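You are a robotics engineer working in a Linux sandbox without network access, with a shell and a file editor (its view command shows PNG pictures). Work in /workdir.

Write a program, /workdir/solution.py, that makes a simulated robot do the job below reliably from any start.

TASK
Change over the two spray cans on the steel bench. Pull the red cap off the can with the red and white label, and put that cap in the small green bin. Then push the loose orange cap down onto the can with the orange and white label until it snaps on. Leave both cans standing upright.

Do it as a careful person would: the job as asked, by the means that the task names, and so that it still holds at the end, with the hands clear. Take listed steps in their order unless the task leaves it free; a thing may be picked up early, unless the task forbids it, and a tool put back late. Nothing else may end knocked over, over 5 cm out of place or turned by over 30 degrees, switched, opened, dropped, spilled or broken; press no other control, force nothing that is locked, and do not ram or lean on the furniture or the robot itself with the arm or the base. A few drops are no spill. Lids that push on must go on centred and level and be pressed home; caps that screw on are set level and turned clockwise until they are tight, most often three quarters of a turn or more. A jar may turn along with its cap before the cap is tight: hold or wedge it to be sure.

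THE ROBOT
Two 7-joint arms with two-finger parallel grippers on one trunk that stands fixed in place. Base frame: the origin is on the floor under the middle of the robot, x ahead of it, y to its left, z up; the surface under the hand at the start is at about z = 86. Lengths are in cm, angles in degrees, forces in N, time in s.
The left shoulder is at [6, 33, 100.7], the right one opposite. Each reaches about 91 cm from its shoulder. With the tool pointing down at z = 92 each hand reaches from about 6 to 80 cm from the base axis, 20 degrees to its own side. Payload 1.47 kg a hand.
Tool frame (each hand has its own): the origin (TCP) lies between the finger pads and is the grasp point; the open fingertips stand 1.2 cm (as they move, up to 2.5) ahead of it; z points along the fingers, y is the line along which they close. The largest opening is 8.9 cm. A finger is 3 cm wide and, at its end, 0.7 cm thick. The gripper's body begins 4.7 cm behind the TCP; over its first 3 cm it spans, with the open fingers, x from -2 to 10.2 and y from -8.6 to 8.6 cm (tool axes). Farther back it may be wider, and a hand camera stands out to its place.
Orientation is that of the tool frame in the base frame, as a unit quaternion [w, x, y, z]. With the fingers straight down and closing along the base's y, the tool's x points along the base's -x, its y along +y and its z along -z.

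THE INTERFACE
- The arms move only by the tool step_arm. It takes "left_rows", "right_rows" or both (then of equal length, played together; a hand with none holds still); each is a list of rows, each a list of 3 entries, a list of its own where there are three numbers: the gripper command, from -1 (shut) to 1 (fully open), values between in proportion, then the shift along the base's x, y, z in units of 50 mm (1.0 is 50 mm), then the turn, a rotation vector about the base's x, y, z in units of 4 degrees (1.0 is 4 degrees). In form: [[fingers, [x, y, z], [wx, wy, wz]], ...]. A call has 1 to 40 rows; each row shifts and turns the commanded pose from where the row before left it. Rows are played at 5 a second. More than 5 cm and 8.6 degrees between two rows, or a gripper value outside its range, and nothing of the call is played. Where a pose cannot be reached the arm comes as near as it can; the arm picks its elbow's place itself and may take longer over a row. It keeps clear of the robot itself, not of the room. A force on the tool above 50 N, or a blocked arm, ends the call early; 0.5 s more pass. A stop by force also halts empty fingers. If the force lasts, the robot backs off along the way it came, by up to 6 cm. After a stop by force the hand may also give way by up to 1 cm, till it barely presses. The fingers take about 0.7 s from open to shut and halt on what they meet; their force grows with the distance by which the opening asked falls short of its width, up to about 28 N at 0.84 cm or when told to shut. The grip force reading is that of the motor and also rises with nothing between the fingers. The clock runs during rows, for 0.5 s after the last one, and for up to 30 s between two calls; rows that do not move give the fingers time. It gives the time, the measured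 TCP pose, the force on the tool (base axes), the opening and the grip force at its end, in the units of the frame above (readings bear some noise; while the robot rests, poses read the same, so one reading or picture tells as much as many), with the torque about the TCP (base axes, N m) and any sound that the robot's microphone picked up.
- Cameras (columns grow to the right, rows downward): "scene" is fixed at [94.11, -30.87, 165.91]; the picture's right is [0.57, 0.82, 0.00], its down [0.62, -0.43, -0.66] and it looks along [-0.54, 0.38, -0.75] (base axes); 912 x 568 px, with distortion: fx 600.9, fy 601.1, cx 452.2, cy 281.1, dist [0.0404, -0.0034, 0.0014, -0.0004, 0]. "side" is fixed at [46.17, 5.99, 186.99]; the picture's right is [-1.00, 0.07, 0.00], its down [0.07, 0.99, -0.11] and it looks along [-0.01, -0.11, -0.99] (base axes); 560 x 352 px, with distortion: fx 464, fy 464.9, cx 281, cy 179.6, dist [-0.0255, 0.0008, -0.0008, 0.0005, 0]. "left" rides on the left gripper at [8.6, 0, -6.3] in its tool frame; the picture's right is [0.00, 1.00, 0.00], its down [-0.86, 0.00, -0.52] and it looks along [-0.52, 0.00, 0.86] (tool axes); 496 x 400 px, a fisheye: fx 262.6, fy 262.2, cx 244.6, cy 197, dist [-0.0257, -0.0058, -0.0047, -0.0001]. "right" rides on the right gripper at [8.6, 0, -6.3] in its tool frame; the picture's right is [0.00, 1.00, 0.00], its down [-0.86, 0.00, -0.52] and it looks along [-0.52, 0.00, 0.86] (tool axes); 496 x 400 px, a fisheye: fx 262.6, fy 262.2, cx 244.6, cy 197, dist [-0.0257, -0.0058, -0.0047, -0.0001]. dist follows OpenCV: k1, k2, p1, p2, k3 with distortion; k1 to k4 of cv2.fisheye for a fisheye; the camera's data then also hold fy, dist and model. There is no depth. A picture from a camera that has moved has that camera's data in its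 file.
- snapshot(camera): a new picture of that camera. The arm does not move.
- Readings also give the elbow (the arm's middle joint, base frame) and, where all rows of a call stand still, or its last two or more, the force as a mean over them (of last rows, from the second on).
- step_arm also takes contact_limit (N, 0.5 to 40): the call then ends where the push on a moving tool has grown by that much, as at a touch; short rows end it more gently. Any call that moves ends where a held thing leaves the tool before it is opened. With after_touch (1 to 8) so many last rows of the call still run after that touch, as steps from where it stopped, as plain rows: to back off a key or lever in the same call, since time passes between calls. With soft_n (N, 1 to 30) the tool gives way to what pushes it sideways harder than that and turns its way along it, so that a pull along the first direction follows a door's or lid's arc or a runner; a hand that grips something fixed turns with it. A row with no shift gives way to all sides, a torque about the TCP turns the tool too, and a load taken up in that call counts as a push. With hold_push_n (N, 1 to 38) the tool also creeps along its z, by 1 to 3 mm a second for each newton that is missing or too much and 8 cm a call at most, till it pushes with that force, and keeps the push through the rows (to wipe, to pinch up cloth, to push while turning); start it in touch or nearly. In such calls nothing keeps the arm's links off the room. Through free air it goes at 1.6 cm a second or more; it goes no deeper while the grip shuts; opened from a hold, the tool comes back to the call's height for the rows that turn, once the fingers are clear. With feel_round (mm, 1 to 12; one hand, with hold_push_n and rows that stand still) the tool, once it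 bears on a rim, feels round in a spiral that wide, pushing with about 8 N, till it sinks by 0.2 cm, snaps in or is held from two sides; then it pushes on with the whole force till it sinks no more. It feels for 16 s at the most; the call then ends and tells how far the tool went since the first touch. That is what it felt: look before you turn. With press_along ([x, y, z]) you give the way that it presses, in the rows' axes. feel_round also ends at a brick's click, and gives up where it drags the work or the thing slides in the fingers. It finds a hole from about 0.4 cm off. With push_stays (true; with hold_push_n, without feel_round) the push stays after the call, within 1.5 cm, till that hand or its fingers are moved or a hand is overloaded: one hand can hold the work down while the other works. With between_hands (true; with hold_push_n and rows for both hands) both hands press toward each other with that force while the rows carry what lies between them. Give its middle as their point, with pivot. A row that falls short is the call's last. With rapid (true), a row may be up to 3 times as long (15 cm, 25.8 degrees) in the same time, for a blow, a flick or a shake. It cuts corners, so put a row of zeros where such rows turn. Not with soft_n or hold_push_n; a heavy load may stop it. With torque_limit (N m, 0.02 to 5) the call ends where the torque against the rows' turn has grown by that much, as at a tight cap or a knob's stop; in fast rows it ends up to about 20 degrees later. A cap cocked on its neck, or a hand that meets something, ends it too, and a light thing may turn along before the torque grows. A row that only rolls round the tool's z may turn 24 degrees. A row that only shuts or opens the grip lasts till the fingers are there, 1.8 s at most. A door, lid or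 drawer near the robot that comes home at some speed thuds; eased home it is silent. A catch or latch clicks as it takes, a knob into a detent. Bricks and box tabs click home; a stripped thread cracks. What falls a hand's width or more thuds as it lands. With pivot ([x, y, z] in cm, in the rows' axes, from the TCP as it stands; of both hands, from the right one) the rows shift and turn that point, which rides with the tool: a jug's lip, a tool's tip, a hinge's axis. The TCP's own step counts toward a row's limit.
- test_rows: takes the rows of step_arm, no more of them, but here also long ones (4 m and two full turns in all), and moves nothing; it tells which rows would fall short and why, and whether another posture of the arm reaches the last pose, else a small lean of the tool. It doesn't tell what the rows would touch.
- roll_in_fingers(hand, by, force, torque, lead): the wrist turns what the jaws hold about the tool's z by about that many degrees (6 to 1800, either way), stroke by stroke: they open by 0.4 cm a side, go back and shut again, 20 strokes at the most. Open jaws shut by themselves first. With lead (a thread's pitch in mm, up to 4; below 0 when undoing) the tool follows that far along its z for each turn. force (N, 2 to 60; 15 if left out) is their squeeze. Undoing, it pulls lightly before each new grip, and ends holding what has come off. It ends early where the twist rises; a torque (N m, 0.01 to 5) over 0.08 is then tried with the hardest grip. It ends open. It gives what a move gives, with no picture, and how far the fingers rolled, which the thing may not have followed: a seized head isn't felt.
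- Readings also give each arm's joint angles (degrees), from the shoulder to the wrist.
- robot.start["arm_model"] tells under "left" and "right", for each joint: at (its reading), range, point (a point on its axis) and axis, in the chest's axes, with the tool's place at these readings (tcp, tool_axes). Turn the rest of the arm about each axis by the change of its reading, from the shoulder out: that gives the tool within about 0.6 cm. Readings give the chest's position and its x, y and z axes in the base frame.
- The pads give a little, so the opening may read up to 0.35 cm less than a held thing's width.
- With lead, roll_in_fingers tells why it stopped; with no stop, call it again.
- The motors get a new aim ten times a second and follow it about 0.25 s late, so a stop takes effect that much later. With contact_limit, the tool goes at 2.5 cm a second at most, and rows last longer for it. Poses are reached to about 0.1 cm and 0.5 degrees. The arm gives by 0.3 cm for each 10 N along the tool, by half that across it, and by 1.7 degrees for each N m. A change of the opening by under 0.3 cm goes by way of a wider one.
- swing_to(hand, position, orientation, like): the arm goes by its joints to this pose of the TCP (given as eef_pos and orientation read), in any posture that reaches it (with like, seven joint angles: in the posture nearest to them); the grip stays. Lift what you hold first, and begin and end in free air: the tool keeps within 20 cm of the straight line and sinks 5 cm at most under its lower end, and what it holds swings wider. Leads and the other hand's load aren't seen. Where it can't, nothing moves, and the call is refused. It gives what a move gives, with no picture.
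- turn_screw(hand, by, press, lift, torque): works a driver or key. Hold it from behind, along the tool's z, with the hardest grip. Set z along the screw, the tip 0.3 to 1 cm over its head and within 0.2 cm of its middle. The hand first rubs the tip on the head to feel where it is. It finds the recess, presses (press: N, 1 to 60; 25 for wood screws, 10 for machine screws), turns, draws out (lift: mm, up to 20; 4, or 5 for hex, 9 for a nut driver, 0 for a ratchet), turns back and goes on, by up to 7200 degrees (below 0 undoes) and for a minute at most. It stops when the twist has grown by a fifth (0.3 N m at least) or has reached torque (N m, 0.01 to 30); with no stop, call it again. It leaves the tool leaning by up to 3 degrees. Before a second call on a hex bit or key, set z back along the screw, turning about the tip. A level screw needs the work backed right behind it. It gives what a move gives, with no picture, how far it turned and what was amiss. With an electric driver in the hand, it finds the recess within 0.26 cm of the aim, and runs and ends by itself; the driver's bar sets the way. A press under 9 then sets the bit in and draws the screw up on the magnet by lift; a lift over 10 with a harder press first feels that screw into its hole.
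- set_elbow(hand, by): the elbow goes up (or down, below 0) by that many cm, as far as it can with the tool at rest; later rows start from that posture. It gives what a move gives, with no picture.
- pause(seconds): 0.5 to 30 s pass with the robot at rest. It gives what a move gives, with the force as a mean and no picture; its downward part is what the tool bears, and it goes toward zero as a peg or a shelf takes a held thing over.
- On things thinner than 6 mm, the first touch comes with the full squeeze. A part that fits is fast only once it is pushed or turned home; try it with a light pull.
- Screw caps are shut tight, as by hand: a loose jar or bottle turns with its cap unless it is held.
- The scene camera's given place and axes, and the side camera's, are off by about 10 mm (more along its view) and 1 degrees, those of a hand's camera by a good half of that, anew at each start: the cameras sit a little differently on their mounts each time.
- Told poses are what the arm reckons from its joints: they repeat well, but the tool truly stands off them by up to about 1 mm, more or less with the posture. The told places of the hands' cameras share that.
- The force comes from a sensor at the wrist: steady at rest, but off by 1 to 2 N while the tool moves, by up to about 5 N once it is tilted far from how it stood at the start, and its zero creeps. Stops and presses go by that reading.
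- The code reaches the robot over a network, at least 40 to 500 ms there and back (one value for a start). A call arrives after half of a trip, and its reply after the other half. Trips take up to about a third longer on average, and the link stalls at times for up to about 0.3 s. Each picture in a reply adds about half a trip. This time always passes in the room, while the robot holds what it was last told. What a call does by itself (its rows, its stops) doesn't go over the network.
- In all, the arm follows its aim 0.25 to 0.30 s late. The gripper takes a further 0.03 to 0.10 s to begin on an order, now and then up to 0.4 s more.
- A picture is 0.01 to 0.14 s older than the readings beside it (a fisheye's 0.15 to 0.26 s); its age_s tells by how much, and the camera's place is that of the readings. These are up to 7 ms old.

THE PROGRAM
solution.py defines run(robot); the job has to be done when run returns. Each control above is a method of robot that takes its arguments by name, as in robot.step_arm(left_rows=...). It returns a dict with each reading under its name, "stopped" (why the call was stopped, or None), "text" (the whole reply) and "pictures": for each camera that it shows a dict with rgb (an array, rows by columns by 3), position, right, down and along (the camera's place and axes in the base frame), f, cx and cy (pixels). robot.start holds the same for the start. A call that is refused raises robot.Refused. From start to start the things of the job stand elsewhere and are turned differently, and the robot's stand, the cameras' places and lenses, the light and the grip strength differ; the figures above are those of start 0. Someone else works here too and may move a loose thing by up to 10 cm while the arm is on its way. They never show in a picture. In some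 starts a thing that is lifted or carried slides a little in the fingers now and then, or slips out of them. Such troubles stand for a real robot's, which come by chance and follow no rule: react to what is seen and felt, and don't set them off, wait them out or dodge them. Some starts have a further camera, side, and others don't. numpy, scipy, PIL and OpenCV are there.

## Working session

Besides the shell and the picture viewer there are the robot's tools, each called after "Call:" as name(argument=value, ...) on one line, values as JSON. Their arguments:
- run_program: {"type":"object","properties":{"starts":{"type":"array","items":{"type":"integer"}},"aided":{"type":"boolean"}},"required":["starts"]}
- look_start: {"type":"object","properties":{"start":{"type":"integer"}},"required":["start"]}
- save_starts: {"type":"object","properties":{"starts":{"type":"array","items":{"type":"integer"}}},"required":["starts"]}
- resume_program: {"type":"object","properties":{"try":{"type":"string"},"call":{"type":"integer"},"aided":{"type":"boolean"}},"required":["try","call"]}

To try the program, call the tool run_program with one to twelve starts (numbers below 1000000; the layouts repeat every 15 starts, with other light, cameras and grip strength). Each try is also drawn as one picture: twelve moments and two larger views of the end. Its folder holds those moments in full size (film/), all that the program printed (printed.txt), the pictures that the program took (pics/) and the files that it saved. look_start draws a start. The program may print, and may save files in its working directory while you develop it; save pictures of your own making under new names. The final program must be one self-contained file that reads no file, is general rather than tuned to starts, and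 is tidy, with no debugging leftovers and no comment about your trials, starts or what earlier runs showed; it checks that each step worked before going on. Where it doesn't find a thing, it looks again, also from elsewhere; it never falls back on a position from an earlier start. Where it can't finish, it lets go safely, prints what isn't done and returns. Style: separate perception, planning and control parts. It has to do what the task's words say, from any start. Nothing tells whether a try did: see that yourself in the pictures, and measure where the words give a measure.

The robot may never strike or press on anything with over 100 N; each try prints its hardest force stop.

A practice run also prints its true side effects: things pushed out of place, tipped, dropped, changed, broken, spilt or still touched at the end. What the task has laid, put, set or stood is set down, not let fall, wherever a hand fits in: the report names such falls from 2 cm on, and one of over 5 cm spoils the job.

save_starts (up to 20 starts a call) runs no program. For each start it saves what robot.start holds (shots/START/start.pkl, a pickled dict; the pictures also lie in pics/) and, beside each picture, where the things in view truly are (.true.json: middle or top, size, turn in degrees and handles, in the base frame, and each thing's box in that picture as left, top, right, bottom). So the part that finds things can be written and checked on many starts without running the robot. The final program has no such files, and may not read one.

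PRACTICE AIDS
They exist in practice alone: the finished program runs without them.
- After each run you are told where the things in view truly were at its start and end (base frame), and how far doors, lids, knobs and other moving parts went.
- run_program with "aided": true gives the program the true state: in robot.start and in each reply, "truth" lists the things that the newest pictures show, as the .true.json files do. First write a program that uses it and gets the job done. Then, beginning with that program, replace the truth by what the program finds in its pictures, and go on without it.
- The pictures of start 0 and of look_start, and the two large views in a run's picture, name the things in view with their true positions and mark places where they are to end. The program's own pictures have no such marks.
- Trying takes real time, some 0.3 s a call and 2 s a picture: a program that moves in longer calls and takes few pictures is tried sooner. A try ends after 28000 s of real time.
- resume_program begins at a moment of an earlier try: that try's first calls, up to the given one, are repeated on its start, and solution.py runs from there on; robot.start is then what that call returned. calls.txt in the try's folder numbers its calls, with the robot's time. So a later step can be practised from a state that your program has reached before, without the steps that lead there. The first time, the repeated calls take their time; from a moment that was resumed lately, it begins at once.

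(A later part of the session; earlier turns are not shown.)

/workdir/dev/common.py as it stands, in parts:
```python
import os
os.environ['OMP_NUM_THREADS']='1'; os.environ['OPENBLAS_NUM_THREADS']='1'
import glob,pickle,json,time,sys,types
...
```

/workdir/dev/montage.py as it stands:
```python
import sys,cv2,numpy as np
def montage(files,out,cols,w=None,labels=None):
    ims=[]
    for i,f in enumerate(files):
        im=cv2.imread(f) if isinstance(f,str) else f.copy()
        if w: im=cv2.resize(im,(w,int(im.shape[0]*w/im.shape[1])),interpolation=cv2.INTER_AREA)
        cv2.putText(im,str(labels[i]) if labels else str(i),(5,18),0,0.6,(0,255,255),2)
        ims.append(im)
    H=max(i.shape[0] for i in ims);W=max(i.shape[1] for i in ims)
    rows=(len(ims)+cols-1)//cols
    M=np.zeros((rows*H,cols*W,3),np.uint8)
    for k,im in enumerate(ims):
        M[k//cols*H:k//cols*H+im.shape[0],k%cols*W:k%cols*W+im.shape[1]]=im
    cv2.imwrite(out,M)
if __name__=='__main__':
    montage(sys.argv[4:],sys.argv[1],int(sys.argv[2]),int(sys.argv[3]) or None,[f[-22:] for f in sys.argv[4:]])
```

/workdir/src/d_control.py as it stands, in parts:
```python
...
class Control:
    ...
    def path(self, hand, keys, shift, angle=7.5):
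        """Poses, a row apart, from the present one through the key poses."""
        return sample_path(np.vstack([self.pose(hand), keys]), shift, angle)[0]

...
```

```bash
cd /workdir && cat src/d_control.py src/e_job.py
```

```text
# ======================================================================================
# Control: key poses become rows for the robot, and its replies become readings.
# ======================================================================================

TRAVEL, CARRY, CLOSE, GENTLE, CREEP = 3.5, 2.0, 1.2, 0.3, 0.1      # cm a row
MOST_ROWS = 40
STIFFNESS = 16.0                     # N for each cm by which a blocked tool lags its aim


class Trouble(Exception):
    """A step didn't work out."""


class NoWay(Trouble):
    """No plan was found that the arm can follow."""


class Control:
    def __init__(self, robot):
        self.robot, self.reading = robot, robot.start
        self.arms = {hand: Arm(robot.start, hand) for hand in HANDS}
        self.cameras = [camera for camera in CAMERAS if camera in robot.start["pictures"]]
        self.fingers = dict.fromkeys(HANDS, 1.0)
        self.headings = dict.fromkeys(HANDS, 0.0)
        self.sounds = ""
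        self.bumps = []

    def pose(self, hand):
        """The tool's pose, with its heading wound like the one last asked for."""
        pose = tool_pose(self.reading[f"{hand}_eef_pos"], self.reading[f"{hand}_orientation"])
        pose[3] += 360 * round((self.headings[hand] - pose[3]) / 360)
        return pose

    def opening(self, hand):
        return self.reading[f"{hand}_grip_width"]

    def grips(self, hand):
        """Whether the fingers are shut on something as wide as a can or a cap."""
        return self.fingers[hand] < 0 and abs(self.opening(hand) - 2 * RADIUS) < 0.6

    def stances(self):
        return {hand: Stance(arm, self.pose(hand), np.array(self.reading[f"{hand}_joint angles"]),
                             self.opening(hand)) for hand, arm in self.arms.items()}

    def ask(self, control, **arguments):
        try:
            return control(**arguments)
        except self.robot.Refused as refusal:
            raise Trouble(f"the robot refused a call: {refusal}") from refusal

    def pictures(self):
        return {camera: self.ask(self.robot.snapshot, camera=camera)["pictures"][camera]
                for camera in self.cameras}

    def path(self, hand, keys, shift, angle=7.5):
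        """Poses, a row apart, from the present one through the key poses."""
        return sample_path(np.vstack([self.pose(hand), keys]), shift, angle)[0]

    def rows(self, hand, poses):
        turns = Rotation.from_matrix(tool_axes(poses))
        turns = np.degrees((turns[1:] * turns[:-1].inv()).as_rotvec())
        return [[self.fingers[hand], (step / 5).tolist(), (twist / 4).tolist()]
                for step, twist in zip(np.diff(poses[:, :3], axis=0), turns)]

    def still(self, hand, count):
        return [[self.fingers[hand], [0, 0, 0], [0, 0, 0]]] * count

    def play(self, hand, rows, **limits):
        """Play rows; returns why they were stopped, or None."""
        for first in range(0, len(rows), MOST_ROWS):
            batch = {f"{hand}_rows": rows[first:first + MOST_ROWS]}
            self.reading = self.ask(self.robot.step_arm, **batch, **limits)
            self.sounds += str(self.reading.get("heard", ""))
            if self.reading["stopped"]:
                break
        return self.reading["stopped"]

    def can_follow(self, plan):
        """Whether the robot itself agrees that it can go through a plan's poses."""
        keys = np.vstack([plan.route, plan.stations[1:]])
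        for coarse in itertools.count(1):
            rows = self.rows(plan.hand, self.path(plan.hand, keys, 4 * coarse, 10 * coarse))
            if len(rows) <= MOST_ROWS:
                reply = self.ask(self.robot.test_rows, **{f"{plan.hand}_rows": rows})
                return "fall short" not in reply["text"]

    def move(self, hand, keys, speed, **limits):
        """Go through key poses and come to rest; anything that prevents it is trouble."""
        poses = self.path(hand, keys, speed)
        stopped = self.play(hand, self.rows(hand, poses) + self.still(hand, 1), **limits)
        now = self.pose(hand)
        off = length(poses[:, :3] - now[:3]) + length(tool_axes(poses) - tool_axes(now)).sum(1) * 5
        reached = off.argmin()
        self.headings[hand] = poses[reached, 3]
        if not stopped and off[-1] < 1.2:
            return
        if "left the tool" not in (stopped or ""):       # back off, and shun that pose from now on
            self.bumps.append(poses[min(reached + 1, len(poses) - 1)])
            back = poses[:max(reached, 1)][::-1][:2 if stopped else 5]
            self.play(hand, self.rows(hand, self.path(hand, back, CLOSE)))
        raise Trouble(f"the {hand} hand didn't arrive: {stopped or 'it fell short'}")

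    def raise_elbow(self, hand):
        self.reading = self.ask(self.robot.set_elbow, hand=hand, by=15)

    def touch(self, hand, depth, force, speed=GENTLE):
        """Go straight down by depth, or until that force is met; returns how far it went."""
        top = self.pose(hand)
        rows = self.rows(hand, self.path(hand, shifted(top, -depth * UP), speed))
        self.play(hand, rows, contact_limit=force)
        return top[2] - self.pose(hand)[2]

    def ease_off(self, hand, unladen):
        """Take back a downward push, until the tool bears about what it did unladen."""
        for _ in range(4):
            push = unladen - self.weigh(hand)
            if push < 2:
                break
            self.play(hand, [[self.fingers[hand], [0, 0, push / STIFFNESS / 5 / 4], [0, 0, 0]]] * 4)

    def set_fingers(self, hand, opening):
        self.fingers[hand] = 2 * opening / FULL_OPENING - 1
        self.play(hand, self.still(hand, 3))

    def weigh(self, hand):
        """The downward force on the tool at rest."""
        self.play(hand, self.still(hand, 3))
        return -self.reading[f"{hand}_wrist_force"][2]

    def heard(self, sound):
        """Whether that sound was among those picked up since the last time of asking."""
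        sounds, self.sounds = self.sounds, ""
        return sound in sounds


# ======================================================================================
# The job: every step starts from what is seen and felt, so it can be taken up again
# after a slip or after something was moved.
# ======================================================================================

ATTEMPTS = 16
MOVED = 1.2                          # a thing seen this far from where it was calls for a new plan
BUMP, DRAG_LIMIT, PULL_LIMIT = 6.0, 15.0, 35.0           # forces
PRESSES = (14.0, 19.0, 25.0, 33.0)   # no harder than needed, or the fingers slide down the cap


class Job:
    def __init__(self, robot):
        self.control, self.perception = Control(robot), Perception()
        self.things, self.first_places, self.seen, self.load = {}, {}, set(), None
        self.snapped = False
        self.take_in(robot.start["pictures"])

    # Looking

    def take_in(self, pictures):
        """Update the things, and the pose of a held cap, from these pictures."""
        stances, load = self.control.stances(), self.load
        if load:
            self.things[load.cap.name] = load.at(stances[load.hand].pose)
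        balls = np.vstack([stance.balls() for stance in stances.values()])
        found = self.perception.locate(pictures, balls, self.things, load and load.cap.name)
        for colour in ("red", "orange"):
            cap = found.get(f"{colour} cap")
            if cap and cap.upright and abs(cap.place[2] - CAP_ON_CAN) < 1:
                found[f"{colour} can"] = replace(cap, kind="can", place=np.r_[cap.place[:2], BENCH])
        self.things.update(found)
        self.first_places = {name: thing.place for name, thing in found.items()} | self.first_places
        self.seen = set(found)
        if load and load.cap.name in found:
            self.load = Load.taken(load.hand, stances[load.hand].pose, found[load.cap.name])

    def look(self):
        self.take_in(self.control.pictures())

    def survey(self, hands, needed):
        """Draw these hands aside and look, from other places too until the things are seen."""
        for variant in range(3):
            for hand in sorted(hands, key=lambda hand: self.control.pose(hand)[2]):
                if variant or not self.load_of(hand):
                    self.stand_aside(hand, variant)
            self.look()
            if self.seen >= needed and len(self.things) == len(NAMES):
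                break
        if needed - self.seen:
            raise Trouble(f"not in sight: the {', the '.join(needed - self.seen)}")

    def drift(self, thing):
        """How far a thing now seems from where a plan took it to be, if that is only a little."""
        if thing.shift_to(self.things[thing.name]) > MOVED:
            raise Trouble(f"the {thing.name} has moved")
        return self.things[thing.name].place - thing.place

    def check_way(self, hand, keys):
        if not self.planner(hand).is_clear(keys):
            raise Trouble(f"something is in the {hand} hand's way")

    def load_of(self, hand):
        return self.load if self.load and self.load.hand == hand else None

    def load_place(self):
        return self.load.at(self.control.pose(self.load.hand)).place

    def standing(self):
        """The things that are not in a hand."""
        return [thing for name, thing in self.things.items()
                if not (self.load and name == self.load.cap.name)]

    def world(self):
        places = np.reshape(list(self.first_places.values()), (-1, 3))
        area = places.min(0, initial=np.inf), places.max(0, initial=-np.inf)
        return World(self.control.stances(), self.standing(), self.control.bumps, area)

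    def on_can(self, colour):
        cap, can = self.things.get(f"{colour} cap"), self.things.get(f"{colour} can")
        return bool(cap and can and cap.axis[2] > 0.97
                    and length(cap.place - [*can.place[:2], CAP_ON_CAN]) < 1.0)

    def red_done(self):
        cap, bin_ = self.things.get("red cap"), self.things.get("green bin")
        held = self.load and self.load.cap.colour == "red"
        return bool(cap and bin_ and not held and bin_.contains(cap.place))

    def orange_done(self):
        return self.snapped and self.on_can("orange")

    # Moving about

    def choose(self, plans):
        """The first plan that the robot can follow."""
        for plan in plans:
            if self.control.can_follow(plan):
                return plan
        raise NoWay("no clear way was found")

    def travel(self, plans):
        """Choose a plan and go to its first station."""
        plan = self.choose(plans)
        self.control.move(plan.hand, plan.route, CARRY if self.load_of(plan.hand) else TRAVEL)
        return plan

    def planner(self, hand):
        load = self.load_of(hand)
        opening = RELEASE_OPENING if load else self.control.opening(hand)
        return Planner(hand, self.world(), opening, load)

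    def stand_aside(self, hand, variant=0):
        poses, costs = lookouts(self.control.arms[hand], variant)
        if length(poses[:, 0, :3] - self.control.pose(hand)[:3]).min() > 1:
            self.travel(self.planner(hand).plans(poses, costs))
        self.open_if_empty(hand)

    def open_if_empty(self, hand):
        if self.control.fingers[hand] < 1 and not self.load_of(hand):
            self.control.set_fingers(hand, FULL_OPENING)

    def close_in(self, plans, name):
        """Follow an approach to a thing, looking again at every station, and shut the fingers."""
        target = self.things[name]
        plan = self.travel(plans)
        self.survey([], {name})
        for index in range(1, len(plan.stations)):
            ahead = shifted(plan.stations[index:], self.drift(target))
            self.check_way(plan.hand, ahead)
            self.control.move(plan.hand, ahead[0], CLOSE, contact_limit=BUMP)
            self.look()
        self.drift(target)
        self.control.set_fingers(plan.hand, 0)
        if not self.control.grips(plan.hand):
            raise Trouble(f"the {plan.hand} hand got no grip at the {name}")
        return plan.hand

    def grasp(self, hands, name, sequel):
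        plans = pick_plans(hands, self.world(), self.things[name], sequel)
        hand = self.close_in(plans, name)
        self.load = Load.taken(hand, self.control.pose(hand), self.things[name])
        return hand

    def pick_up(self, name, sequel):
        """Take a loose cap from where it lies. One that is hemmed in is first slid into the open."""
        try:
            self.lift(self.grasp(HANDS, name, sequel), 1.5 * HOVER)
        except NoWay as no_way:
            self.draw_out(name)
            raise Trouble(f"the {name} had to be slid free") from no_way

    def draw_out(self, name):
        cap = self.things[name]
        plan = self.choose(drag_plans(self.world(), cap))
        hand, (hover, start, end, _) = plan.hand, plan.stations
        self.control.set_fingers(hand, 0)
        self.control.move(hand, plan.route, TRAVEL)
        self.look()
        self.drift(cap)
        sunk = self.control.touch(hand, hover[2] - start[2] + 1.0, 3.0)
        way = shifted([self.control.pose(hand)] * 2, np.outer((0, 1), (end - start)[:3]) - 0.2 * UP)
        self.control.move(hand, way, GENTLE, contact_limit=DRAG_LIMIT)
        self.lift(hand, sunk, GENTLE)

    def lift(self, hand, height, speed=CLOSE):
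        self.control.move(hand, shifted(self.control.pose(hand), height * UP), speed)

    def check_load(self):
        self.control.weigh(self.load.hand)
        if not self.control.grips(self.load.hand):
            raise Trouble(f"the {self.load.cap.name} has slipped out")

    def bring_over(self, sequel, target_name=None):
        """Carry the held cap over its goal, making up for sliding; returns the way left down."""
        hand, name = self.load.hand, self.load.cap.name
        self.look()
        self.check_load()
        target = self.things.get(target_name)
        hover, goal = self.travel(self.planner(hand).plans(*sequel(self.load))).stations
        place, lean = self.load.at(hover).place, hover[5] - self.load.pitch()
        for _ in range(4):
            self.check_load()
            self.survey([OTHER[hand]], {name, target_name or name})
            pose = hover.copy()
            if abs(self.load.pitch(lean) - pose[5]) > 20:
                raise Trouble(f"the {name} has turned in the fingers")
            if target and target.kind == "can":
                pose[5] = self.load.pitch(lean)
            pose[:3] += place + (self.drift(target) if target else 0) - self.load.at(pose).place
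            self.check_way(hand, [pose, pose + goal - hover])
            change = pose - self.control.pose(hand)
            self.control.move(hand, pose, CLOSE)
            if length(change[:3]) < 0.4 and abs(change[5]) < 4:
                break
        return hover[2] - goal[2]

    def let_go(self, hand, rise=HOVER):
        """Open the fingers and draw them up and out."""
        if self.load_of(hand):
            self.things[self.load.cap.name] = self.load.at(self.control.pose(hand))
            self.load = None
        self.control.set_fingers(hand, RELEASE_OPENING)
        self.lift(hand, rise)
        self.control.set_fingers(hand, FULL_OPENING)

    def set_down(self, sequel, target=None):
        """Lower the held cap until it bears on something, or the hand fits no deeper; let go."""
        hand = self.load.hand
        depth = self.bring_over(sequel, target)
        rest = self.load_place()[2] - depth
        sunk = self.control.touch(hand, depth + 0.3, 4.0)
        self.check_load()
        if sunk < depth - 1.2:       # the cap has slid down in the fingers, or is held up
            self.look()
        if self.load_place()[2] > rest + 1.2:
            self.lift(hand, sunk)
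            raise Trouble(f"the {self.load.cap.name} met something on its way down")
        self.let_go(hand, sunk)

    def can_reach(self, sequel):
        return len(self.planner(self.load.hand).rate(*sequel(self.load))[0]) > 0

    def to_bin(self, load):
        return into_bin(load, self.things["green bin"])

    def to_can(self, load):
        return onto_can(load, self.things["orange can"])

    def to_bench(self, load):
        return onto_bench(load, self.standing(), self.world().area)

    # The steps

    def pull_red_cap(self):
        """One hand holds the can by its body while the other pulls the cap straight up."""
        plans = hold_plans(self.world(), self.things["red cap"], self.to_bin)
        holder = self.close_in(plans, "red cap")
        puller = self.grasp([OTHER[holder]], "red cap", self.to_bin)
        unladen = self.control.weigh(puller)
        risen = -self.control.touch(puller, -HOVER, PULL_LIMIT)
        off = self.control.heard("pop") or (risen > HOVER - 1
                                            and self.control.weigh(puller) < unladen + 2.5)
        if not off:
            self.control.touch(puller, risen, 4.0)
            self.let_go(puller)
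        self.release_can(holder)
        self.stand_aside(holder)
        if not off:
            raise Trouble("the red cap didn't come off")

    def release_can(self, holder):
        """Make sure that the can bears on the bench, open the fingers and back them off."""
        self.control.touch(holder, 2.0, 3.0, CREEP)
        self.control.set_fingers(holder, FULL_OPENING)
        pose = self.control.pose(holder)
        self.control.move(holder, shifted(pose, -ring(6.5, 0.0, [pose[3]])[0]), CLOSE)

    def bin_red_cap(self):
        if not self.load and self.on_can("red"):
            self.pull_red_cap()
        elif not self.load:
            self.pick_up("red cap", self.to_bin)
        if self.can_reach(self.to_bin):
            self.set_down(self.to_bin, "green bin")
        else:
            self.set_down(self.to_bench)

    def press_orange_cap(self, depth):
        """Lower the cap over the can's dome, which centres it, and push until it snaps."""
        hand = self.load.hand
        unladen = self.control.weigh(hand)
        self.control.heard("snap")
        sunk = self.control.touch(hand, depth + 1.0, BUMP)
        self.check_load()
        if sunk < depth - 1.6:       # the cap has slid down in the fingers, or is held up
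            self.look()
        off = self.load_place() - [*self.things["orange can"].place[:2], CAP_ON_CAN]
        if off[2] > 1.6:
            self.lift(hand, HOVER - off[2])
            if off[2] > 2.4 and length(off[:2]) < 1:     # its closed end has met the nozzle
                self.load.cap = self.load.cap.upturned()
            raise Trouble("the orange cap didn't go over the can")
        for force in PRESSES:
            self.control.touch(hand, 1.2 + force / STIFFNESS, force, CREEP)
            self.control.ease_off(hand, unladen)
            self.snapped = self.control.heard("snap")
            if self.snapped:
                break
        else:                        # a cap that is fast takes the can's weight along
            self.lift(hand, 0.6, CREEP)
            self.snapped = self.control.weigh(hand) > unladen + 1.5
            self.control.touch(hand, 0.9, 4.0, CREEP)
        self.let_go(hand)

    def cap_orange_can(self):
        if not self.load and self.on_can("orange"):
            self.grasp(HANDS, "orange cap", self.to_can)
            self.press_orange_cap(0.0)
            return
        if not self.load:
            self.pick_up("orange cap", self.to_can)
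        if self.can_reach(self.to_can):
            self.press_orange_cap(self.bring_over(self.to_can, "orange can"))
        else:
            self.set_down(self.to_bench)

    def sort_out_hands(self):
        """After trouble: forget a cap that is lost, and let go of all but a cap that is carried."""
        if self.load and not self.control.grips(self.load.hand):
            del self.things[self.load.cap.name]
            self.load = None
        for hand in HANDS:
            if self.control.opening(hand) > 1:
                self.open_if_empty(hand)

    def pursue(self, step, done, needed):
        """Work at a step until it is seen to be done, or the attempts are used up."""
        cramped = False
        for attempt in range(ATTEMPTS + 1):
            try:
                for hand in HANDS if cramped else ():
                    self.control.raise_elbow(hand)
                cramped = False
                self.sort_out_hands()
                self.survey(HANDS, needed)
                if done():
                    return True
                if attempt < ATTEMPTS:
                    step()
            except Trouble as trouble:
                print(f"Trying again: {trouble}.")
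                cramped = isinstance(trouble, NoWay)
        return False

    def finish(self):
        """Put down what is still held, clear the hands and say how things stand."""
        for _ in range(3):
            try:
                self.sort_out_hands()
                if self.load:
                    self.set_down(self.to_bench)
                self.survey(HANDS, {"red can", "orange can"})
                break
            except Trouble as trouble:
                print(f"While clearing the hands: {trouble}.")
        checks = {"the red cap is not in the bin": self.red_done(),
                  "the orange cap is not snapped on": self.orange_done(),
                  "the red can isn't seen standing": "red can" in self.seen,
                  "the orange can isn't seen standing": "orange can" in self.seen}
        undone = [fault for fault, fine in checks.items() if not fine]
        print(f"Not done: {'; '.join(undone)}." if undone else "Done.")


def run(robot):
    job = Job(robot)
    if job.pursue(job.bin_red_cap, job.red_done, {"red cap", "green bin"}):
        job.pursue(job.cap_orange_can, job.orange_done, {"orange cap", "orange can"})
    job.finish()
```

```bash
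cd /workdir && sed -n 14,195p src/b_perception.py
```

```text
BIN_HULL = np.vstack([rectangle(BIN_RIM, BIN_HEIGHT), rectangle(BIN_RIM, BIN_HEIGHT - 0.5),
                      rectangle(BIN_FOOT, 0.0)])
OUTLINE_POINTS = 40
CREDIBLE = {"cap": 0.45, "bin": 0.45, "can": 0.38}       # shares of an outline that are found
CONVINCING = {"cap": 0.8, "bin": 0.75, "can": 0.6}


def ramp(values, middle, width):
    return np.clip((values - middle) / width + 0.5, 0, 1)


def sample(image, pixels):
    """Values of a one-channel image at pixels (..., 2), zero outside."""
    flat = pixels.reshape(-1, 2).astype(np.float32)
    block = np.resize(flat, (len(flat) // 512 + 1, 512, 2))
    values = cv2.remap(image, block, None, cv2.INTER_LINEAR)
    return values.ravel()[:len(flat)].reshape(pixels.shape[:-1])


class View:
    """One picture: where each colour is in it, and how its camera maps points to pixels."""

    def __init__(self, camera, picture):
        self.picture = picture
        self.slot = slice(6 * CAMERAS.index(camera), 6 * CAMERAS.index(camera) + 6)
        rgb = cv2.GaussianBlur(np.asarray(picture["rgb"], np.float32), (0, 0), 0.6)
        _, saturation, value = cv2.split(cv2.cvtColor(rgb, cv2.COLOR_RGB2HSV))
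        greys = rgb[(saturation < 0.4) & (value > 60) & (value < 240)]
        if len(greys):
            rgb = rgb / np.median(greys / greys.mean(1, keepdims=True), 0)
        hue, saturation, value = cv2.split(cv2.cvtColor(rgb, cv2.COLOR_RGB2HSV))
        chroma = saturation * value
        self.brightness, self.strength, self.share = value, {}, {}
        for colour, (middle, spread, least_saturation) in COLOURS.items():
            in_hue = 1 - ramp(np.abs((hue - middle + 180) % 360 - 180), spread, 6)
            self.strength[colour] = in_hue * chroma
            self.share[colour] = (in_hue * ramp(saturation, least_saturation, 0.2)
                                  * ramp(chroma, 40 * least_saturation, 8))

    def mount(self, fixes):
        """The camera's place and axes, corrected by its shift and turn among the fixes."""
        told = np.column_stack([self.picture[key] for key in ("right", "down", "along")])
        fix = fixes[self.slot]
        return np.array(self.picture["position"]) + told @ fix[:3], told @ turn(fix[3:])

    def pixels(self, rays):
        """Pixels of points in the camera's frame; far outside the picture where out of sight."""
        picture, k = self.picture, self.picture.get("dist", np.zeros(5))
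        depth = np.maximum(rays[..., 2], 1e-3)
        x, y = rays[..., 0] / depth, rays[..., 1] / depth
        r2 = x * x + y * y + 1e-12
        if picture.get("model") == "fisheye":
            angle = np.arctan(np.sqrt(r2))
            a2 = angle * angle
            scale = angle * (1 + a2 * (k[0] + a2 * (k[1] + a2 * (k[2] + a2 * k[3])))) / np.sqrt(r2)
            u, v = x * scale, y * scale
        else:
            scale = 1 + r2 * (k[0] + r2 * (k[1] + r2 * k[4]))
            u = x * scale + 2 * k[2] * x * y + k[3] * (r2 + 2 * x * x)
            v = y * scale + 2 * k[3] * x * y + k[2] * (r2 + 2 * y * y)
        pixels = np.stack([picture["cx"] + picture["f"] * u,
                           picture["cy"] + picture.get("fy", picture["f"]) * v], -1)
        pixels[r2 > 3.0] = -1000
        return pixels

    def frames(self, pixels):
        """Whether pixels lie well within the picture."""
        rows, columns = self.share["red"].shape
        return ((pixels > 4) & (pixels < [columns - 5, rows - 5])).all(-1)


@dataclass
class Sighting:
    """Edges found in one view for points of a thing's outline."""
    view: View
    points: np.ndarray               # in the thing's frame
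    edges: np.ndarray                # pixels
    normals: np.ndarray
    scale: float                     # pixels to the cm
    expected: int                    # how many points were in plain sight


@dataclass
class Match:
    """A thing fitted to the pictures."""
    thing: Thing
    sightings: list
    support: float                   # whole outlines' worth of edges that agree
    quality: float                   # their share of the outline in plain sight

    @property
    def merit(self):
        likely = (1.0 if self.thing.upright else 0.75) * (1.0 if self.thing.axis[2] > -0.5 else 0.9)
        return self.support * self.quality * likely

    @property
    def credible(self):
        return self.support > 0.4 and self.quality > CREDIBLE[self.thing.kind]

    @property
    def convincing(self):
        return self.support > 0.6 and self.quality > CONVINCING[self.thing.kind]


def outline(thing, eye):
    """Points, in the thing's frame, where its colour ends as seen from the eye, and tangents."""
    eye = thing.local(eye)
    if thing.kind == "can":
        arc = 0.85 * np.degrees(np.arccos(RADIUS / max(length(eye[:2]), RADIUS)))
        angles = bearing(eye) + np.linspace(-arc, arc, OUTLINE_POINTS // 2)
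        along = ring(1.0, 0.0, angles + 90)
        return np.vstack([ring(RADIUS, z, angles) for z in CAN_BAND]), np.vstack([-along, along])
    corners = CAP_HULL if thing.kind == "cap" else BIN_HULL
    rays = (corners - eye) @ frame_about(-eye)
    flat = (100 * rays[:, :2] / np.maximum(rays[:, 2:], 0.1)).astype(np.float32)
    hull = cv2.convexHull(flat, returnPoints=False).ravel()
    hull = np.r_[hull, hull[0]]
    run_up = np.r_[0, np.cumsum(length(np.diff(flat[hull], axis=0)))]
    marks = (np.arange(OUTLINE_POINTS) + 0.5) / OUTLINE_POINTS * run_up[-1]
    before, points, after = [
        np.column_stack([np.interp(marks + lead, run_up, corners[hull, i]) for i in range(3)])
        for lead in np.array([-0.01, 0, 0.01]) * run_up[-1]]
    keep = np.full(OUTLINE_POINTS, True)
    if thing.kind == "bin":          # under the overhanging rim the hull is not the outline
        keep = (points[:, 2] < 0.3) | (points[:, 2] > BIN_HEIGHT - 0.6)
    return points[keep], unit(after - before)[keep]


def hidden(points, eye, balls, solids, margin):
    """Whether the arms' balls or other things stand between the eye and the points."""
    rays, far = unit(points - eye), length(points - eye)
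    centres = balls[:, :3] - eye
    clear = length(centres) > balls[:, 3] + 1.5          # not the camera's own housing
    centres, radii = centres[clear], balls[clear, 3]
    along = rays @ centres.T
    struck = length(centres) ** 2 - along ** 2 < radii ** 2
    result = (struck & (along > 0) & (along < far[:, None])).any(1)
    on_the_way = points[:, None] - np.arange(0.5, min(far.min(), 50), 0.7)[:, None] * rays[:, None]
    for solid in solids:
        result |= (solid.distance(on_the_way) < margin).any(1)
    return result


def find_edges(view, thing, fixes, blockers, reach, slack):
    """Seek the thing's edges within reach of its outline, which may first slide by slack."""
    eye, axes = view.mount(fixes)
    points, tangents = outline(thing, eye)
    world = points @ thing.axes.T + thing.place
    pixels = view.pixels((world - eye) @ axes)
    keep = view.frames(pixels) & ~hidden(world, eye, *blockers, 0.5 * (thing.kind == "can"))
    scale = view.picture["f"] / length(thing.place - eye)
    if thing.kind == "can":          # from steeply above the band is too thin to be seen
        keep &= scale * (length(thing.local(eye)[:2]) - RADIUS) > 1.3 * length(thing.place - eye)
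    if keep.sum() < 5:
        return None
    along = unit(view.pixels((world + 0.05 * tangents @ thing.axes.T - eye) @ axes) - pixels)
    points, pixels, normals = points[keep], pixels[keep], along[keep, ::-1] * [1, -1]
    share = view.share[thing.colour]
    if slack:
        steps = scale * np.arange(-slack, slack + 0.1, 0.25)
        slides = np.stack(np.meshgrid(steps, steps), -1).reshape(-1, 1, 2)
        across = max(0.35 * scale, 1.5) * normals
        contrast = sample(share, pixels + slides - across) - sample(share, pixels + slides + across)
        gain = contrast.mean(1) - 0.15 * (length(slides[:, 0]) / (scale * slack)) ** 2
        pixels = pixels + slides[gain.argmax()]
    # Next to the green bin the red cap's rim turns brown, so a cap's colour is told farther in.
    within = pixels - 1.5 * scale * normals
    filled = (thing.kind != "cap"
              or sample(share, within).sum() >= 0.5 * sample(view.share["warm"], within).sum())
    colour = "warm" if thing.name == "red cap" else thing.colour
    share, strength = view.share[colour], view.strength[colour]
    count = int(2 * max(reach * scale, 2.5))
    offsets = np.arange(-count, count + 1) / 2
    line = pixels[:, None] + offsets[:, None] * normals[:, None]
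    inner, outer = [sample(share, line + d * normals[:, None]) for d in (-1.5, 2.5)]
    fall = sample(strength, line - normals[:, None]) - sample(strength, line + normals[:, None])
    best = (fall * inner * (1 - outer)).argmax(1)
    rows = np.arange(len(best))
    found = ((inner - outer)[rows, best] > 0.4) & (np.abs(best - count) < count) & filled
    weights = np.maximum(fall - 0.5 * fall[rows, best, None], 0) + 1e-9
    weights *= np.abs(offsets - offsets[best, None]) <= 2
    edges = pixels + (weights @ offsets / weights.sum(1))[:, None] * normals
```

```bash
cd /workdir && ls runs | tail -30; cat dev/updown.py; cat dev/v4.py; cat dev/oc.sh; cat dev/wrap.py; cat dev/scen_drag.py; cat dev/scen_drop.py; cat dev/build.sh
```

```text
010_start1007
010_start1008
010_start1009
010_start1010
010_start1011
010_start1012
011_start1005
012_start2013
012_start2114
012_start2215
012_start2316
012_start2417
012_start2518
012_start2619
012_start2720
012_start2821
012_start2922
012_start3023
012_start3124
013_start1
013_start12
013_start3
014_start0
014_start10
014_start13
014_start4
014_start6
014_start8
015_start8
016_start10
from common import *
import re,textwrap,inspect
src=textwrap.dedent(inspect.getsource(S.Perception.upturned)).replace('return closed < 0','return None if shaded else terms').replace('closed += ','terms += [').replace('cap.axis[2])\n','cap.axis[2])]\n').replace('    shaded =','    terms=[]\n    shaded =')
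exec(src,S.__dict__)
allv=[]
for run in sys.argv[1:]:
    tk=takes(run); o=''
    for k,t in enumerate(tk[:40]):
        c=t['found'].get('orange cap')
        if c is None: continue
        P=S.Perception(); P.fixes=t['fixes']; P.views=[S.View(a,p) for a,p in t['pictures'].items()]; P.balls=t['balls']; P.solids={**t['expected'],**t['found']}
        v=S.upturned(P,c,None)
        if v:
            if c.axis[2]<0.9 or np.mean(v)<0.1: o+=f' | {k} z{c.place[2]:.0f} az{c.axis[2]:.1f} {np.array(v)}'
            else: allv.append(np.mean(v))
    if o: print(run,o)
print(len(allv),np.percentile(allv,[0,1,5,50,100]))
from common import *
# zoom on one thing's fit in every view
run=sys.argv[1]; name=sys.argv[2]; tk=takes(run); rows=[]
for k in map(int,sys.argv[3:]):
    t=tk[k]; P=S.Perception(); P.fixes,P.doubt=t['before']
    P.views=[S.View(c,p) for c,p in t['pictures'].items()]; P.balls=t['balls']; P.solids=dict(t['expected'])
    m=P.search(name,t['expected'].get(name),name==t['held']); x=m.thing; print(k,x.place,x.axis,x.upright,m.support,m.quality)
    ims=[]
    for v in P.views:
        eye,ax=v.mount(P.fixes); p,_=S.outline(x,eye); px=v.pixels((p@x.axes.T+x.place-eye)@ax)
        c=np.median(px,0); half=max(np.abs(px-c).max()*1.6,25); z=190/half
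        M=np.array([[z,0,190-z*c[0]],[0,z,190-z*c[1]]]); im=cv2.warpAffine(np.ascontiguousarray(v.picture['rgb'][...,::-1]),M,(380,380),flags=cv2.INTER_CUBIC)
        for q in px: cv2.circle(im,tuple(int(a) for a in M@np.r_[q,1]),2,(255,0,255),-1)
        for s in m.sightings:
            if s.view is v:
                print('  ',v.slot.start//6,s.expected,len(s.edges),np.round(S.misfit(s,x,P.fixes)[0],1) if len(s.edges) else '')
                for q in s.edges: cv2.circle(im,tuple(int(a) for a in M@np.r_[q,1]),1,(255,255,0),-1)
        ims.append(im)
    while len(ims)<4: ims.append(ims[0]*0)
    rows.append(np.hstack(ims))
cv2.imwrite('v.png',np.vstack(rows))
sed 's/| rcap[^|]*//; s/| gbin.*//; s/J \[[^]]*\]//; s/limNone//; s/  */ /g' /workdir/runs/$1/detail.txt | grep -v ' n3 ' | cut -c1-120 | sed -n "${2:-1},${3:-60}p"


# ---- development logging ----
import pickle as _pickle, time as _time, traceback as _tb
_run = run
_f = open('detail.txt', 'w'); _print = print
def _note(*a): _print(*a, file=_f, flush=True)
def print(*a): _note(*a); _print(*[str(x).replace('Trying again: ','').replace('hand didn\'t arrive: stopped in row ','')[:58] for x in a])
_LOG = {'calls': [], 'takes': []}
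class _Proxy:
    def __init__(s, r): s.r = r; s.start = r.start; s.Refused = r.Refused; s.shots = 0; s.truth = []
    def snapshot(s, camera):
        r = s.r.snapshot(camera=camera); s.shots += 1; r['pictures'][camera]['n'] = s.shots
        for t in r.get('truth') or []:
            if not any(u['centre'] == t['centre'] for u in s.truth): s.truth.append(t)
        return r
    def test_rows(s, **k):
        r = s.r.test_rows(**k)
        if 'every row' not in r['text']: _note('   TEST', r['text'][:300])
        return r
    def set_elbow(s, **k):
        r = s.r.set_elbow(**k); h = k['hand']; _LOG['calls'].append((k, {a: b for a, b in r.items() if a not in ('pictures', 'text')}))
        _note('   ELBOW', h, r[h + '_elbow'], np.round(r[h + '_joint angles']).astype(int), r['stopped']); return r
    def step_arm(s, **k):
        r = s.r.step_arm(**k); key = [a for a in k if a.endswith('_rows')][0]; h = key[:-5]
        _LOG['calls'].append((k, {a: b for a, b in r.items() if a not in ('pictures', 'text')}))
        extra = {a: str(b)[:90] for a, b in r.items() if not a.startswith(('left_', 'right_', 'chest')) and not a.startswith('stopped in') and 'joints allow' not in a and a not in ('text', 'pictures', 'time_s', 'truth') and b}
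        _note(f"   t{r['time_s']} {h[0]} n{len(k[key])} lim{k.get('contact_limit')}", tool_pose(r[h + '_eef_pos'], r[h + '_orientation']).round(1), 'F', r[h + '_wrist_force'], 'w', r[h + '_grip_width'], 'J', np.round(r[h + '_joint angles']).astype(int), extra or '')
        return r
def run(robot):
    np.set_printoptions(suppress=True, precision=2, linewidth=200)
    p = _Proxy(robot); locate = Perception.locate
    p.truth = list(robot.start.get('truth') or [])
    _LOG['start'] = {a: b for a, b in robot.start.items() if a != 'pictures'}
    def logged(self, pictures, balls, expected, held=None):
        t0 = _time.process_time(); before = (self.fixes.copy(), self.doubt.copy())
        found = locate(self, pictures, balls, expected, held)
        _LOG['takes'].append(dict(pictures={c: {a: b for a, b in q.items() if a != 'rgb'} for c, q in pictures.items()}, balls=balls, expected={n: vars(t) for n, t in expected.items()}, held=held, truth=p.truth, call=len(_LOG['calls']), before=before, fixes=self.fixes.copy(), found={n: vars(t) for n, t in found.items()}))
        o = f"   LOOK{len(_LOG['takes']) - 1} {_time.process_time() - t0:.1f}s"
        for n, t in found.items():
            o += f" | {n[0]}{n[-3:]} {t.place.round(1) if t.kind == 'cap' else t.place[:2].round(1)}" + ('' if t.upright and t.axis[2] > 0 else f' ax{t.axis}')
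            c = [np.array(u['centre']) for u in p.truth if u['name'].endswith({'cap': 'lid', 'can': 'can', 'bin': 'green bin'}[t.kind])]
            if c:
                e = min(((t.place - a)[:3 if t.kind == 'cap' else 2] for a in c), key=np.linalg.norm); o += f' e{np.linalg.norm(e):.2f}'
        _note(o); p.truth = []
        return found
    Perception.locate = logged
    try: _run(p)
    except Exception: _note(_tb.format_exc()); _print(_tb.format_exc())
    finally: _pickle.dump(_LOG, open('log.pkl', 'wb'))


def run(robot):
    robot.start["pictures"] = {c: robot.snapshot(camera=c)["pictures"][c] for c in CAMERAS}
    job = Job(robot)
    job.first_places["orange cap"] = np.array([40.0, 0, 88])
    job.survey(HANDS, {"orange cap"})
    if abs(job.things["orange cap"].axis[2]) > 0.9:
        job.draw_out("orange cap")
        job.survey(HANDS, {"orange cap"})
        return
    global ATTEMPTS
    ATTEMPTS = 5
    job.pursue(job.cap_orange_can, job.orange_done, {"orange cap", "orange can"})


# ---- development scenario: the robot lets the orange cap fall near the can, then has to recover ----
def run(robot):
    job = Job(robot)
    rng = np.random.default_rng(int(abs(robot.start["left_eef_pos"][0]) * 1000))
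    press, left = job.press_orange_cap, [3]
    def clumsy(depth):
        if not left[0]:
            return press(depth)
        left[0] -= 1
        hand = job.load.hand
        pose = job.control.pose(hand)
        goal = shifted(pose, ring(rng.uniform(7.5, 10), 1.5, [rng.uniform(20, 120)])[0])
        goal[5] += rng.uniform(25, 60) * (-1 if pose[5] > 60 else 1)
        if job.planner(hand).is_clear([shifted(pose, 4 * UP), shifted(goal, 3 * UP)]):
            job.control.move(hand, [shifted(pose, 4 * UP), shifted(goal, 3 * UP)], CARRY)
        job.control.set_fingers(hand, FULL_OPENING)
        raise Trouble("SCENE drop")
    job.press_orange_cap = clumsy
    survey, misses = job.survey, [0]
    def counted(hands, needed):
        if misses[0] > 0 and "orange cap" in needed:
            raise SystemExit
        try:
            survey(hands, needed)
        except Trouble as t:
            misses[0] += "sight" in str(t) and len(hands) == 2
            raise
    job.survey = counted
    try:
        job.pursue(job.cap_orange_can, job.orange_done, {"orange cap", "orange can"})
    except SystemExit:
        pass
    job.finish()
cd /workdir; cat src/[a-e]_*.py "$@" > solution.py; python3 -c "import ast;ast.parse(open('solution.py').read())"; wc -l solution.py
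```

```bash
cd /workdir/dev && grep -n "LOOK" ../runs/015_start8/detail.txt | sed 's/| rcap[^|]*//; s/| gbin.*//' | cut -c1-110; python3 updown.py 015_start8; python3 v4.py 015_start8 "orange cap" 4 5 16 17 | grep -v '^  '
```

```text
1:   LOOK0 1.6s | ocap [57.4 -4.8 89.5] ax[-0.95 -0.28 -0.14] 
2:   LOOK1 0.3s | ocap [57.4 -4.9 89.5] ax[-0.95 -0.28 -0.15] 
3:   LOOK2 0.3s | ocap [57.4 -4.9 89.6] ax[-0.95 -0.27 -0.15] 
6:   LOOK3 0.2s | ocap [57.1 -5.3 89.4] ax[-0.95 -0.27 -0.16] 
13:   LOOK4 0.4s | ocap [50.1 -6.6 88.3] 
16:   LOOK5 0.4s | ocap [50.4 -6.6 88.3] 
23:   LOOK6 0.2s | ocap [49.1 -6.7 88.3] 
25:   LOOK7 0.2s | ocap [49.2 -6.6 88.3] 
27:   LOOK8 0.2s | ocap [49.2 -6.6 88.3] 
29:   LOOK9 0.4s | ocap [49.2 -6.5 88.3] 
32:   LOOK10 0.2s | ocap [49.2 -6.5 96.9] ax[ 0.04 -0.02  1.  ] 
36:   LOOK11 0.2s | ocap [ 51.7 -15.8 106.8] ax[ 0.01 -0.01  1.  ] 
41:   LOOK12 0.2s | ocap [ 51.7 -15.7 104.8] ax[0.   0.04 1.  ] 
44:   LOOK13 0.2s | ocap [ 51.7 -15.6 106.3] ax[ 0.01  0.   -1.  ] 
45:   LOOK14 0.2s | ocap [ 51.7 -15.6 106.3] ax[ 0.01  0.01 -1.  ] 
49:   LOOK15 0.2s | ocap [39.9  0.1 95.3] ax[ 0.49  0.84 -0.25] 
57:   LOOK16 0.3s | ocap [39.6 -1.7 89.2] ax[-0.5  -0.86  0.03] 
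59:   LOOK17 0.2s | ocap [39.5 -2.  88.9] ax[-0.49 -0.86 -0.09] 
61:   LOOK18 0.2s | ocap [39.5 -2.1 88.9] ax[-0.5  -0.86 -0.1 ] 
63:   LOOK19 0.2s | ocap [39.5 -2.1 88.9] ax[-0.49 -0.87 -0.05] 
66:   LOOK20 0.2s | ocap [39.6 -2.3 97.3] ax[-0.5  -0.87 -0.03] 
70:   LOOK21 0.2s | ocap [ 52.1 -16.4 106.1] ax[ 0.02 -0.09  1.  ] 
73:   LOOK22 0.2s | ocap [ 51.8 -15.6 106.9] ax[-0.03  0.03  1.  ] 
78:   LOOK23 0.2s | ocap [ 51.7 -15.7 104.7] ax[-0.03 -0.03  1.  ] 
81:   LOOK24 0.2s | ocap [ 51.6 -15.7 106.4] ax[-0.01  0.02 -1.  ] Traceback (most recent call last):
  File "/workdir/dev/updown.py", line 7, in <module>
    tk=takes(run); o=''
  File "/workdir/dev/common.py", line 52, in takes
    f=files[p['n']-1] if 'n' in p else f'{d}/pics/000_{c}.png'; assert c in f
                                                                       ^^^^^^
AssertionError
Traceback (most recent call last):
  File "/workdir/dev/v4.py", line 3, in <module>
    run=sys.argv[1]; name=sys.argv[2]; tk=takes(run); rows=[]
                                          ~~~~~^^^^^
  File "/workdir/dev/common.py", line 52, in takes
    f=files[p['n']-1] if 'n' in p else f'{d}/pics/000_{c}.png'; assert c in f
                                                                       ^^^^^^
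AssertionError
```

```bash
cd /workdir/dev && sed -n 40,62p common.py; ls ../runs/015_start8/pics | head -20; ls ../runs/015_start8/pics/*.png | wc -l
```

```text
        ims.append(im)
    return ims
def err(t,T):
    e=t.place-T.place
    if t.kind=='bin': return np.r_[e[:2],(S.bearing(t.axes[:,0])-S.bearing(T.axes[:,0])+90)%180-90]
    return e[:2] if t.upright and t.axis[2]>0 else np.r_[e,t.axis]
def takes(run):
    """Looks of a logged run, with their pictures and readings."""
    d=f'/workdir/runs/{run}'; L=pickle.load(open(d+'/log.pkl','rb'))
    files=[f for f in sorted(glob.glob(d+'/pics/*.png')) if '/000_' not in f]
    for t in L['takes']:
        for c,p in t['pictures'].items():
            f=files[p['n']-1] if 'n' in p else f'{d}/pics/000_{c}.png'; assert c in f
            p['rgb']=cv2.imread(f)[...,::-1].copy(); p['file']=f
        t['reading']=L['calls'][t['call']-1][1] if t['call'] else L['start']; t['start']=L['start']
        for k in('expected','found'): t[k]={n:S.Thing(**v) for n,v in t[k].items()}
    return L['takes']
060_left.json
060_left.png
061_scene.json
061_scene.png
062_side.json
062_side.png
063_left.json
063_left.png
064_right.json
064_right.png
065_scene.json
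065_scene.png
066_side.json
066_side.png
067_left.json
067_left.png
068_right.json
068_right.png
069_scene.json
069_scene.png
101
```

```bash
cd /workdir/dev && python3 - <<'E'
s=open('common.py').read()
s=s.replace("""    for t in L['takes']:
        for c,p in t['pictures'].items():
            f=files""","""    top=max(p.get('n',0) for t in L['takes'] for p in t['pictures'].values()); files=files[len(files)-top:] if not os.path.exists(d+'/pics/000_scene.png') else files
    for t in L['takes']:
        for c,p in t['pictures'].items():
            f=files""")
s='import os\n'+s
open('common.py','w').write(s)
E
python3 updown.py 015_start8; python3 v4.py 015_start8 "orange cap" 4 5 16 17 | grep -v '^  '
```

```text
015_start8  | 16 z89 az0.0 [0.02 0.08 0.15] | 21 z106 az1.0 [-0.09]
4 [50.15 -6.68 88.3 ] [0. 0. 1.] True 1.75 0.813953488372093
5 [50.29 -6.55 88.3 ] [ 0.  0. -1.] True 2.35 1.0
 -2.4]
16 [39.68 -1.48 89.06] [ 0.49  0.87 -0.04] False 3.575 0.9533333333333334
 -0.2]
17 [39.53 -2.01 88.95] [-0.49 -0.87 -0.09] False 2.6 0.9541284403669725
 -0.2]Traceback (most recent call last):
  File "/workdir/dev/updown.py", line 17, in <module>
    print(len(allv),np.percentile(allv,[0,1,5,50,100]))
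                    ~~~~~~~~~~~~~^^^^^^^^^^^^^^^^^^^^^
    return _quantile_unchecked(
        a, q, axis, out, overwrite_input, method, keepdims, weights)
    return _ureduce(a,
                    func=_quantile_ureduce_func,
    ...<5 lines>...
                    overwrite_input=overwrite_input,
                    method=method)
    r = func(a, **kwargs)
    result = _quantile(arr,
                       quantiles=q,
    ...<2 lines>...
                       out=out,
                       weights=wgt)
    slices_having_nans = np.isnan(arr[-1, ...])
                                  ~~~^^^^^^^^^
IndexError: index -1 is out of bounds for axis 0 with size 0
```

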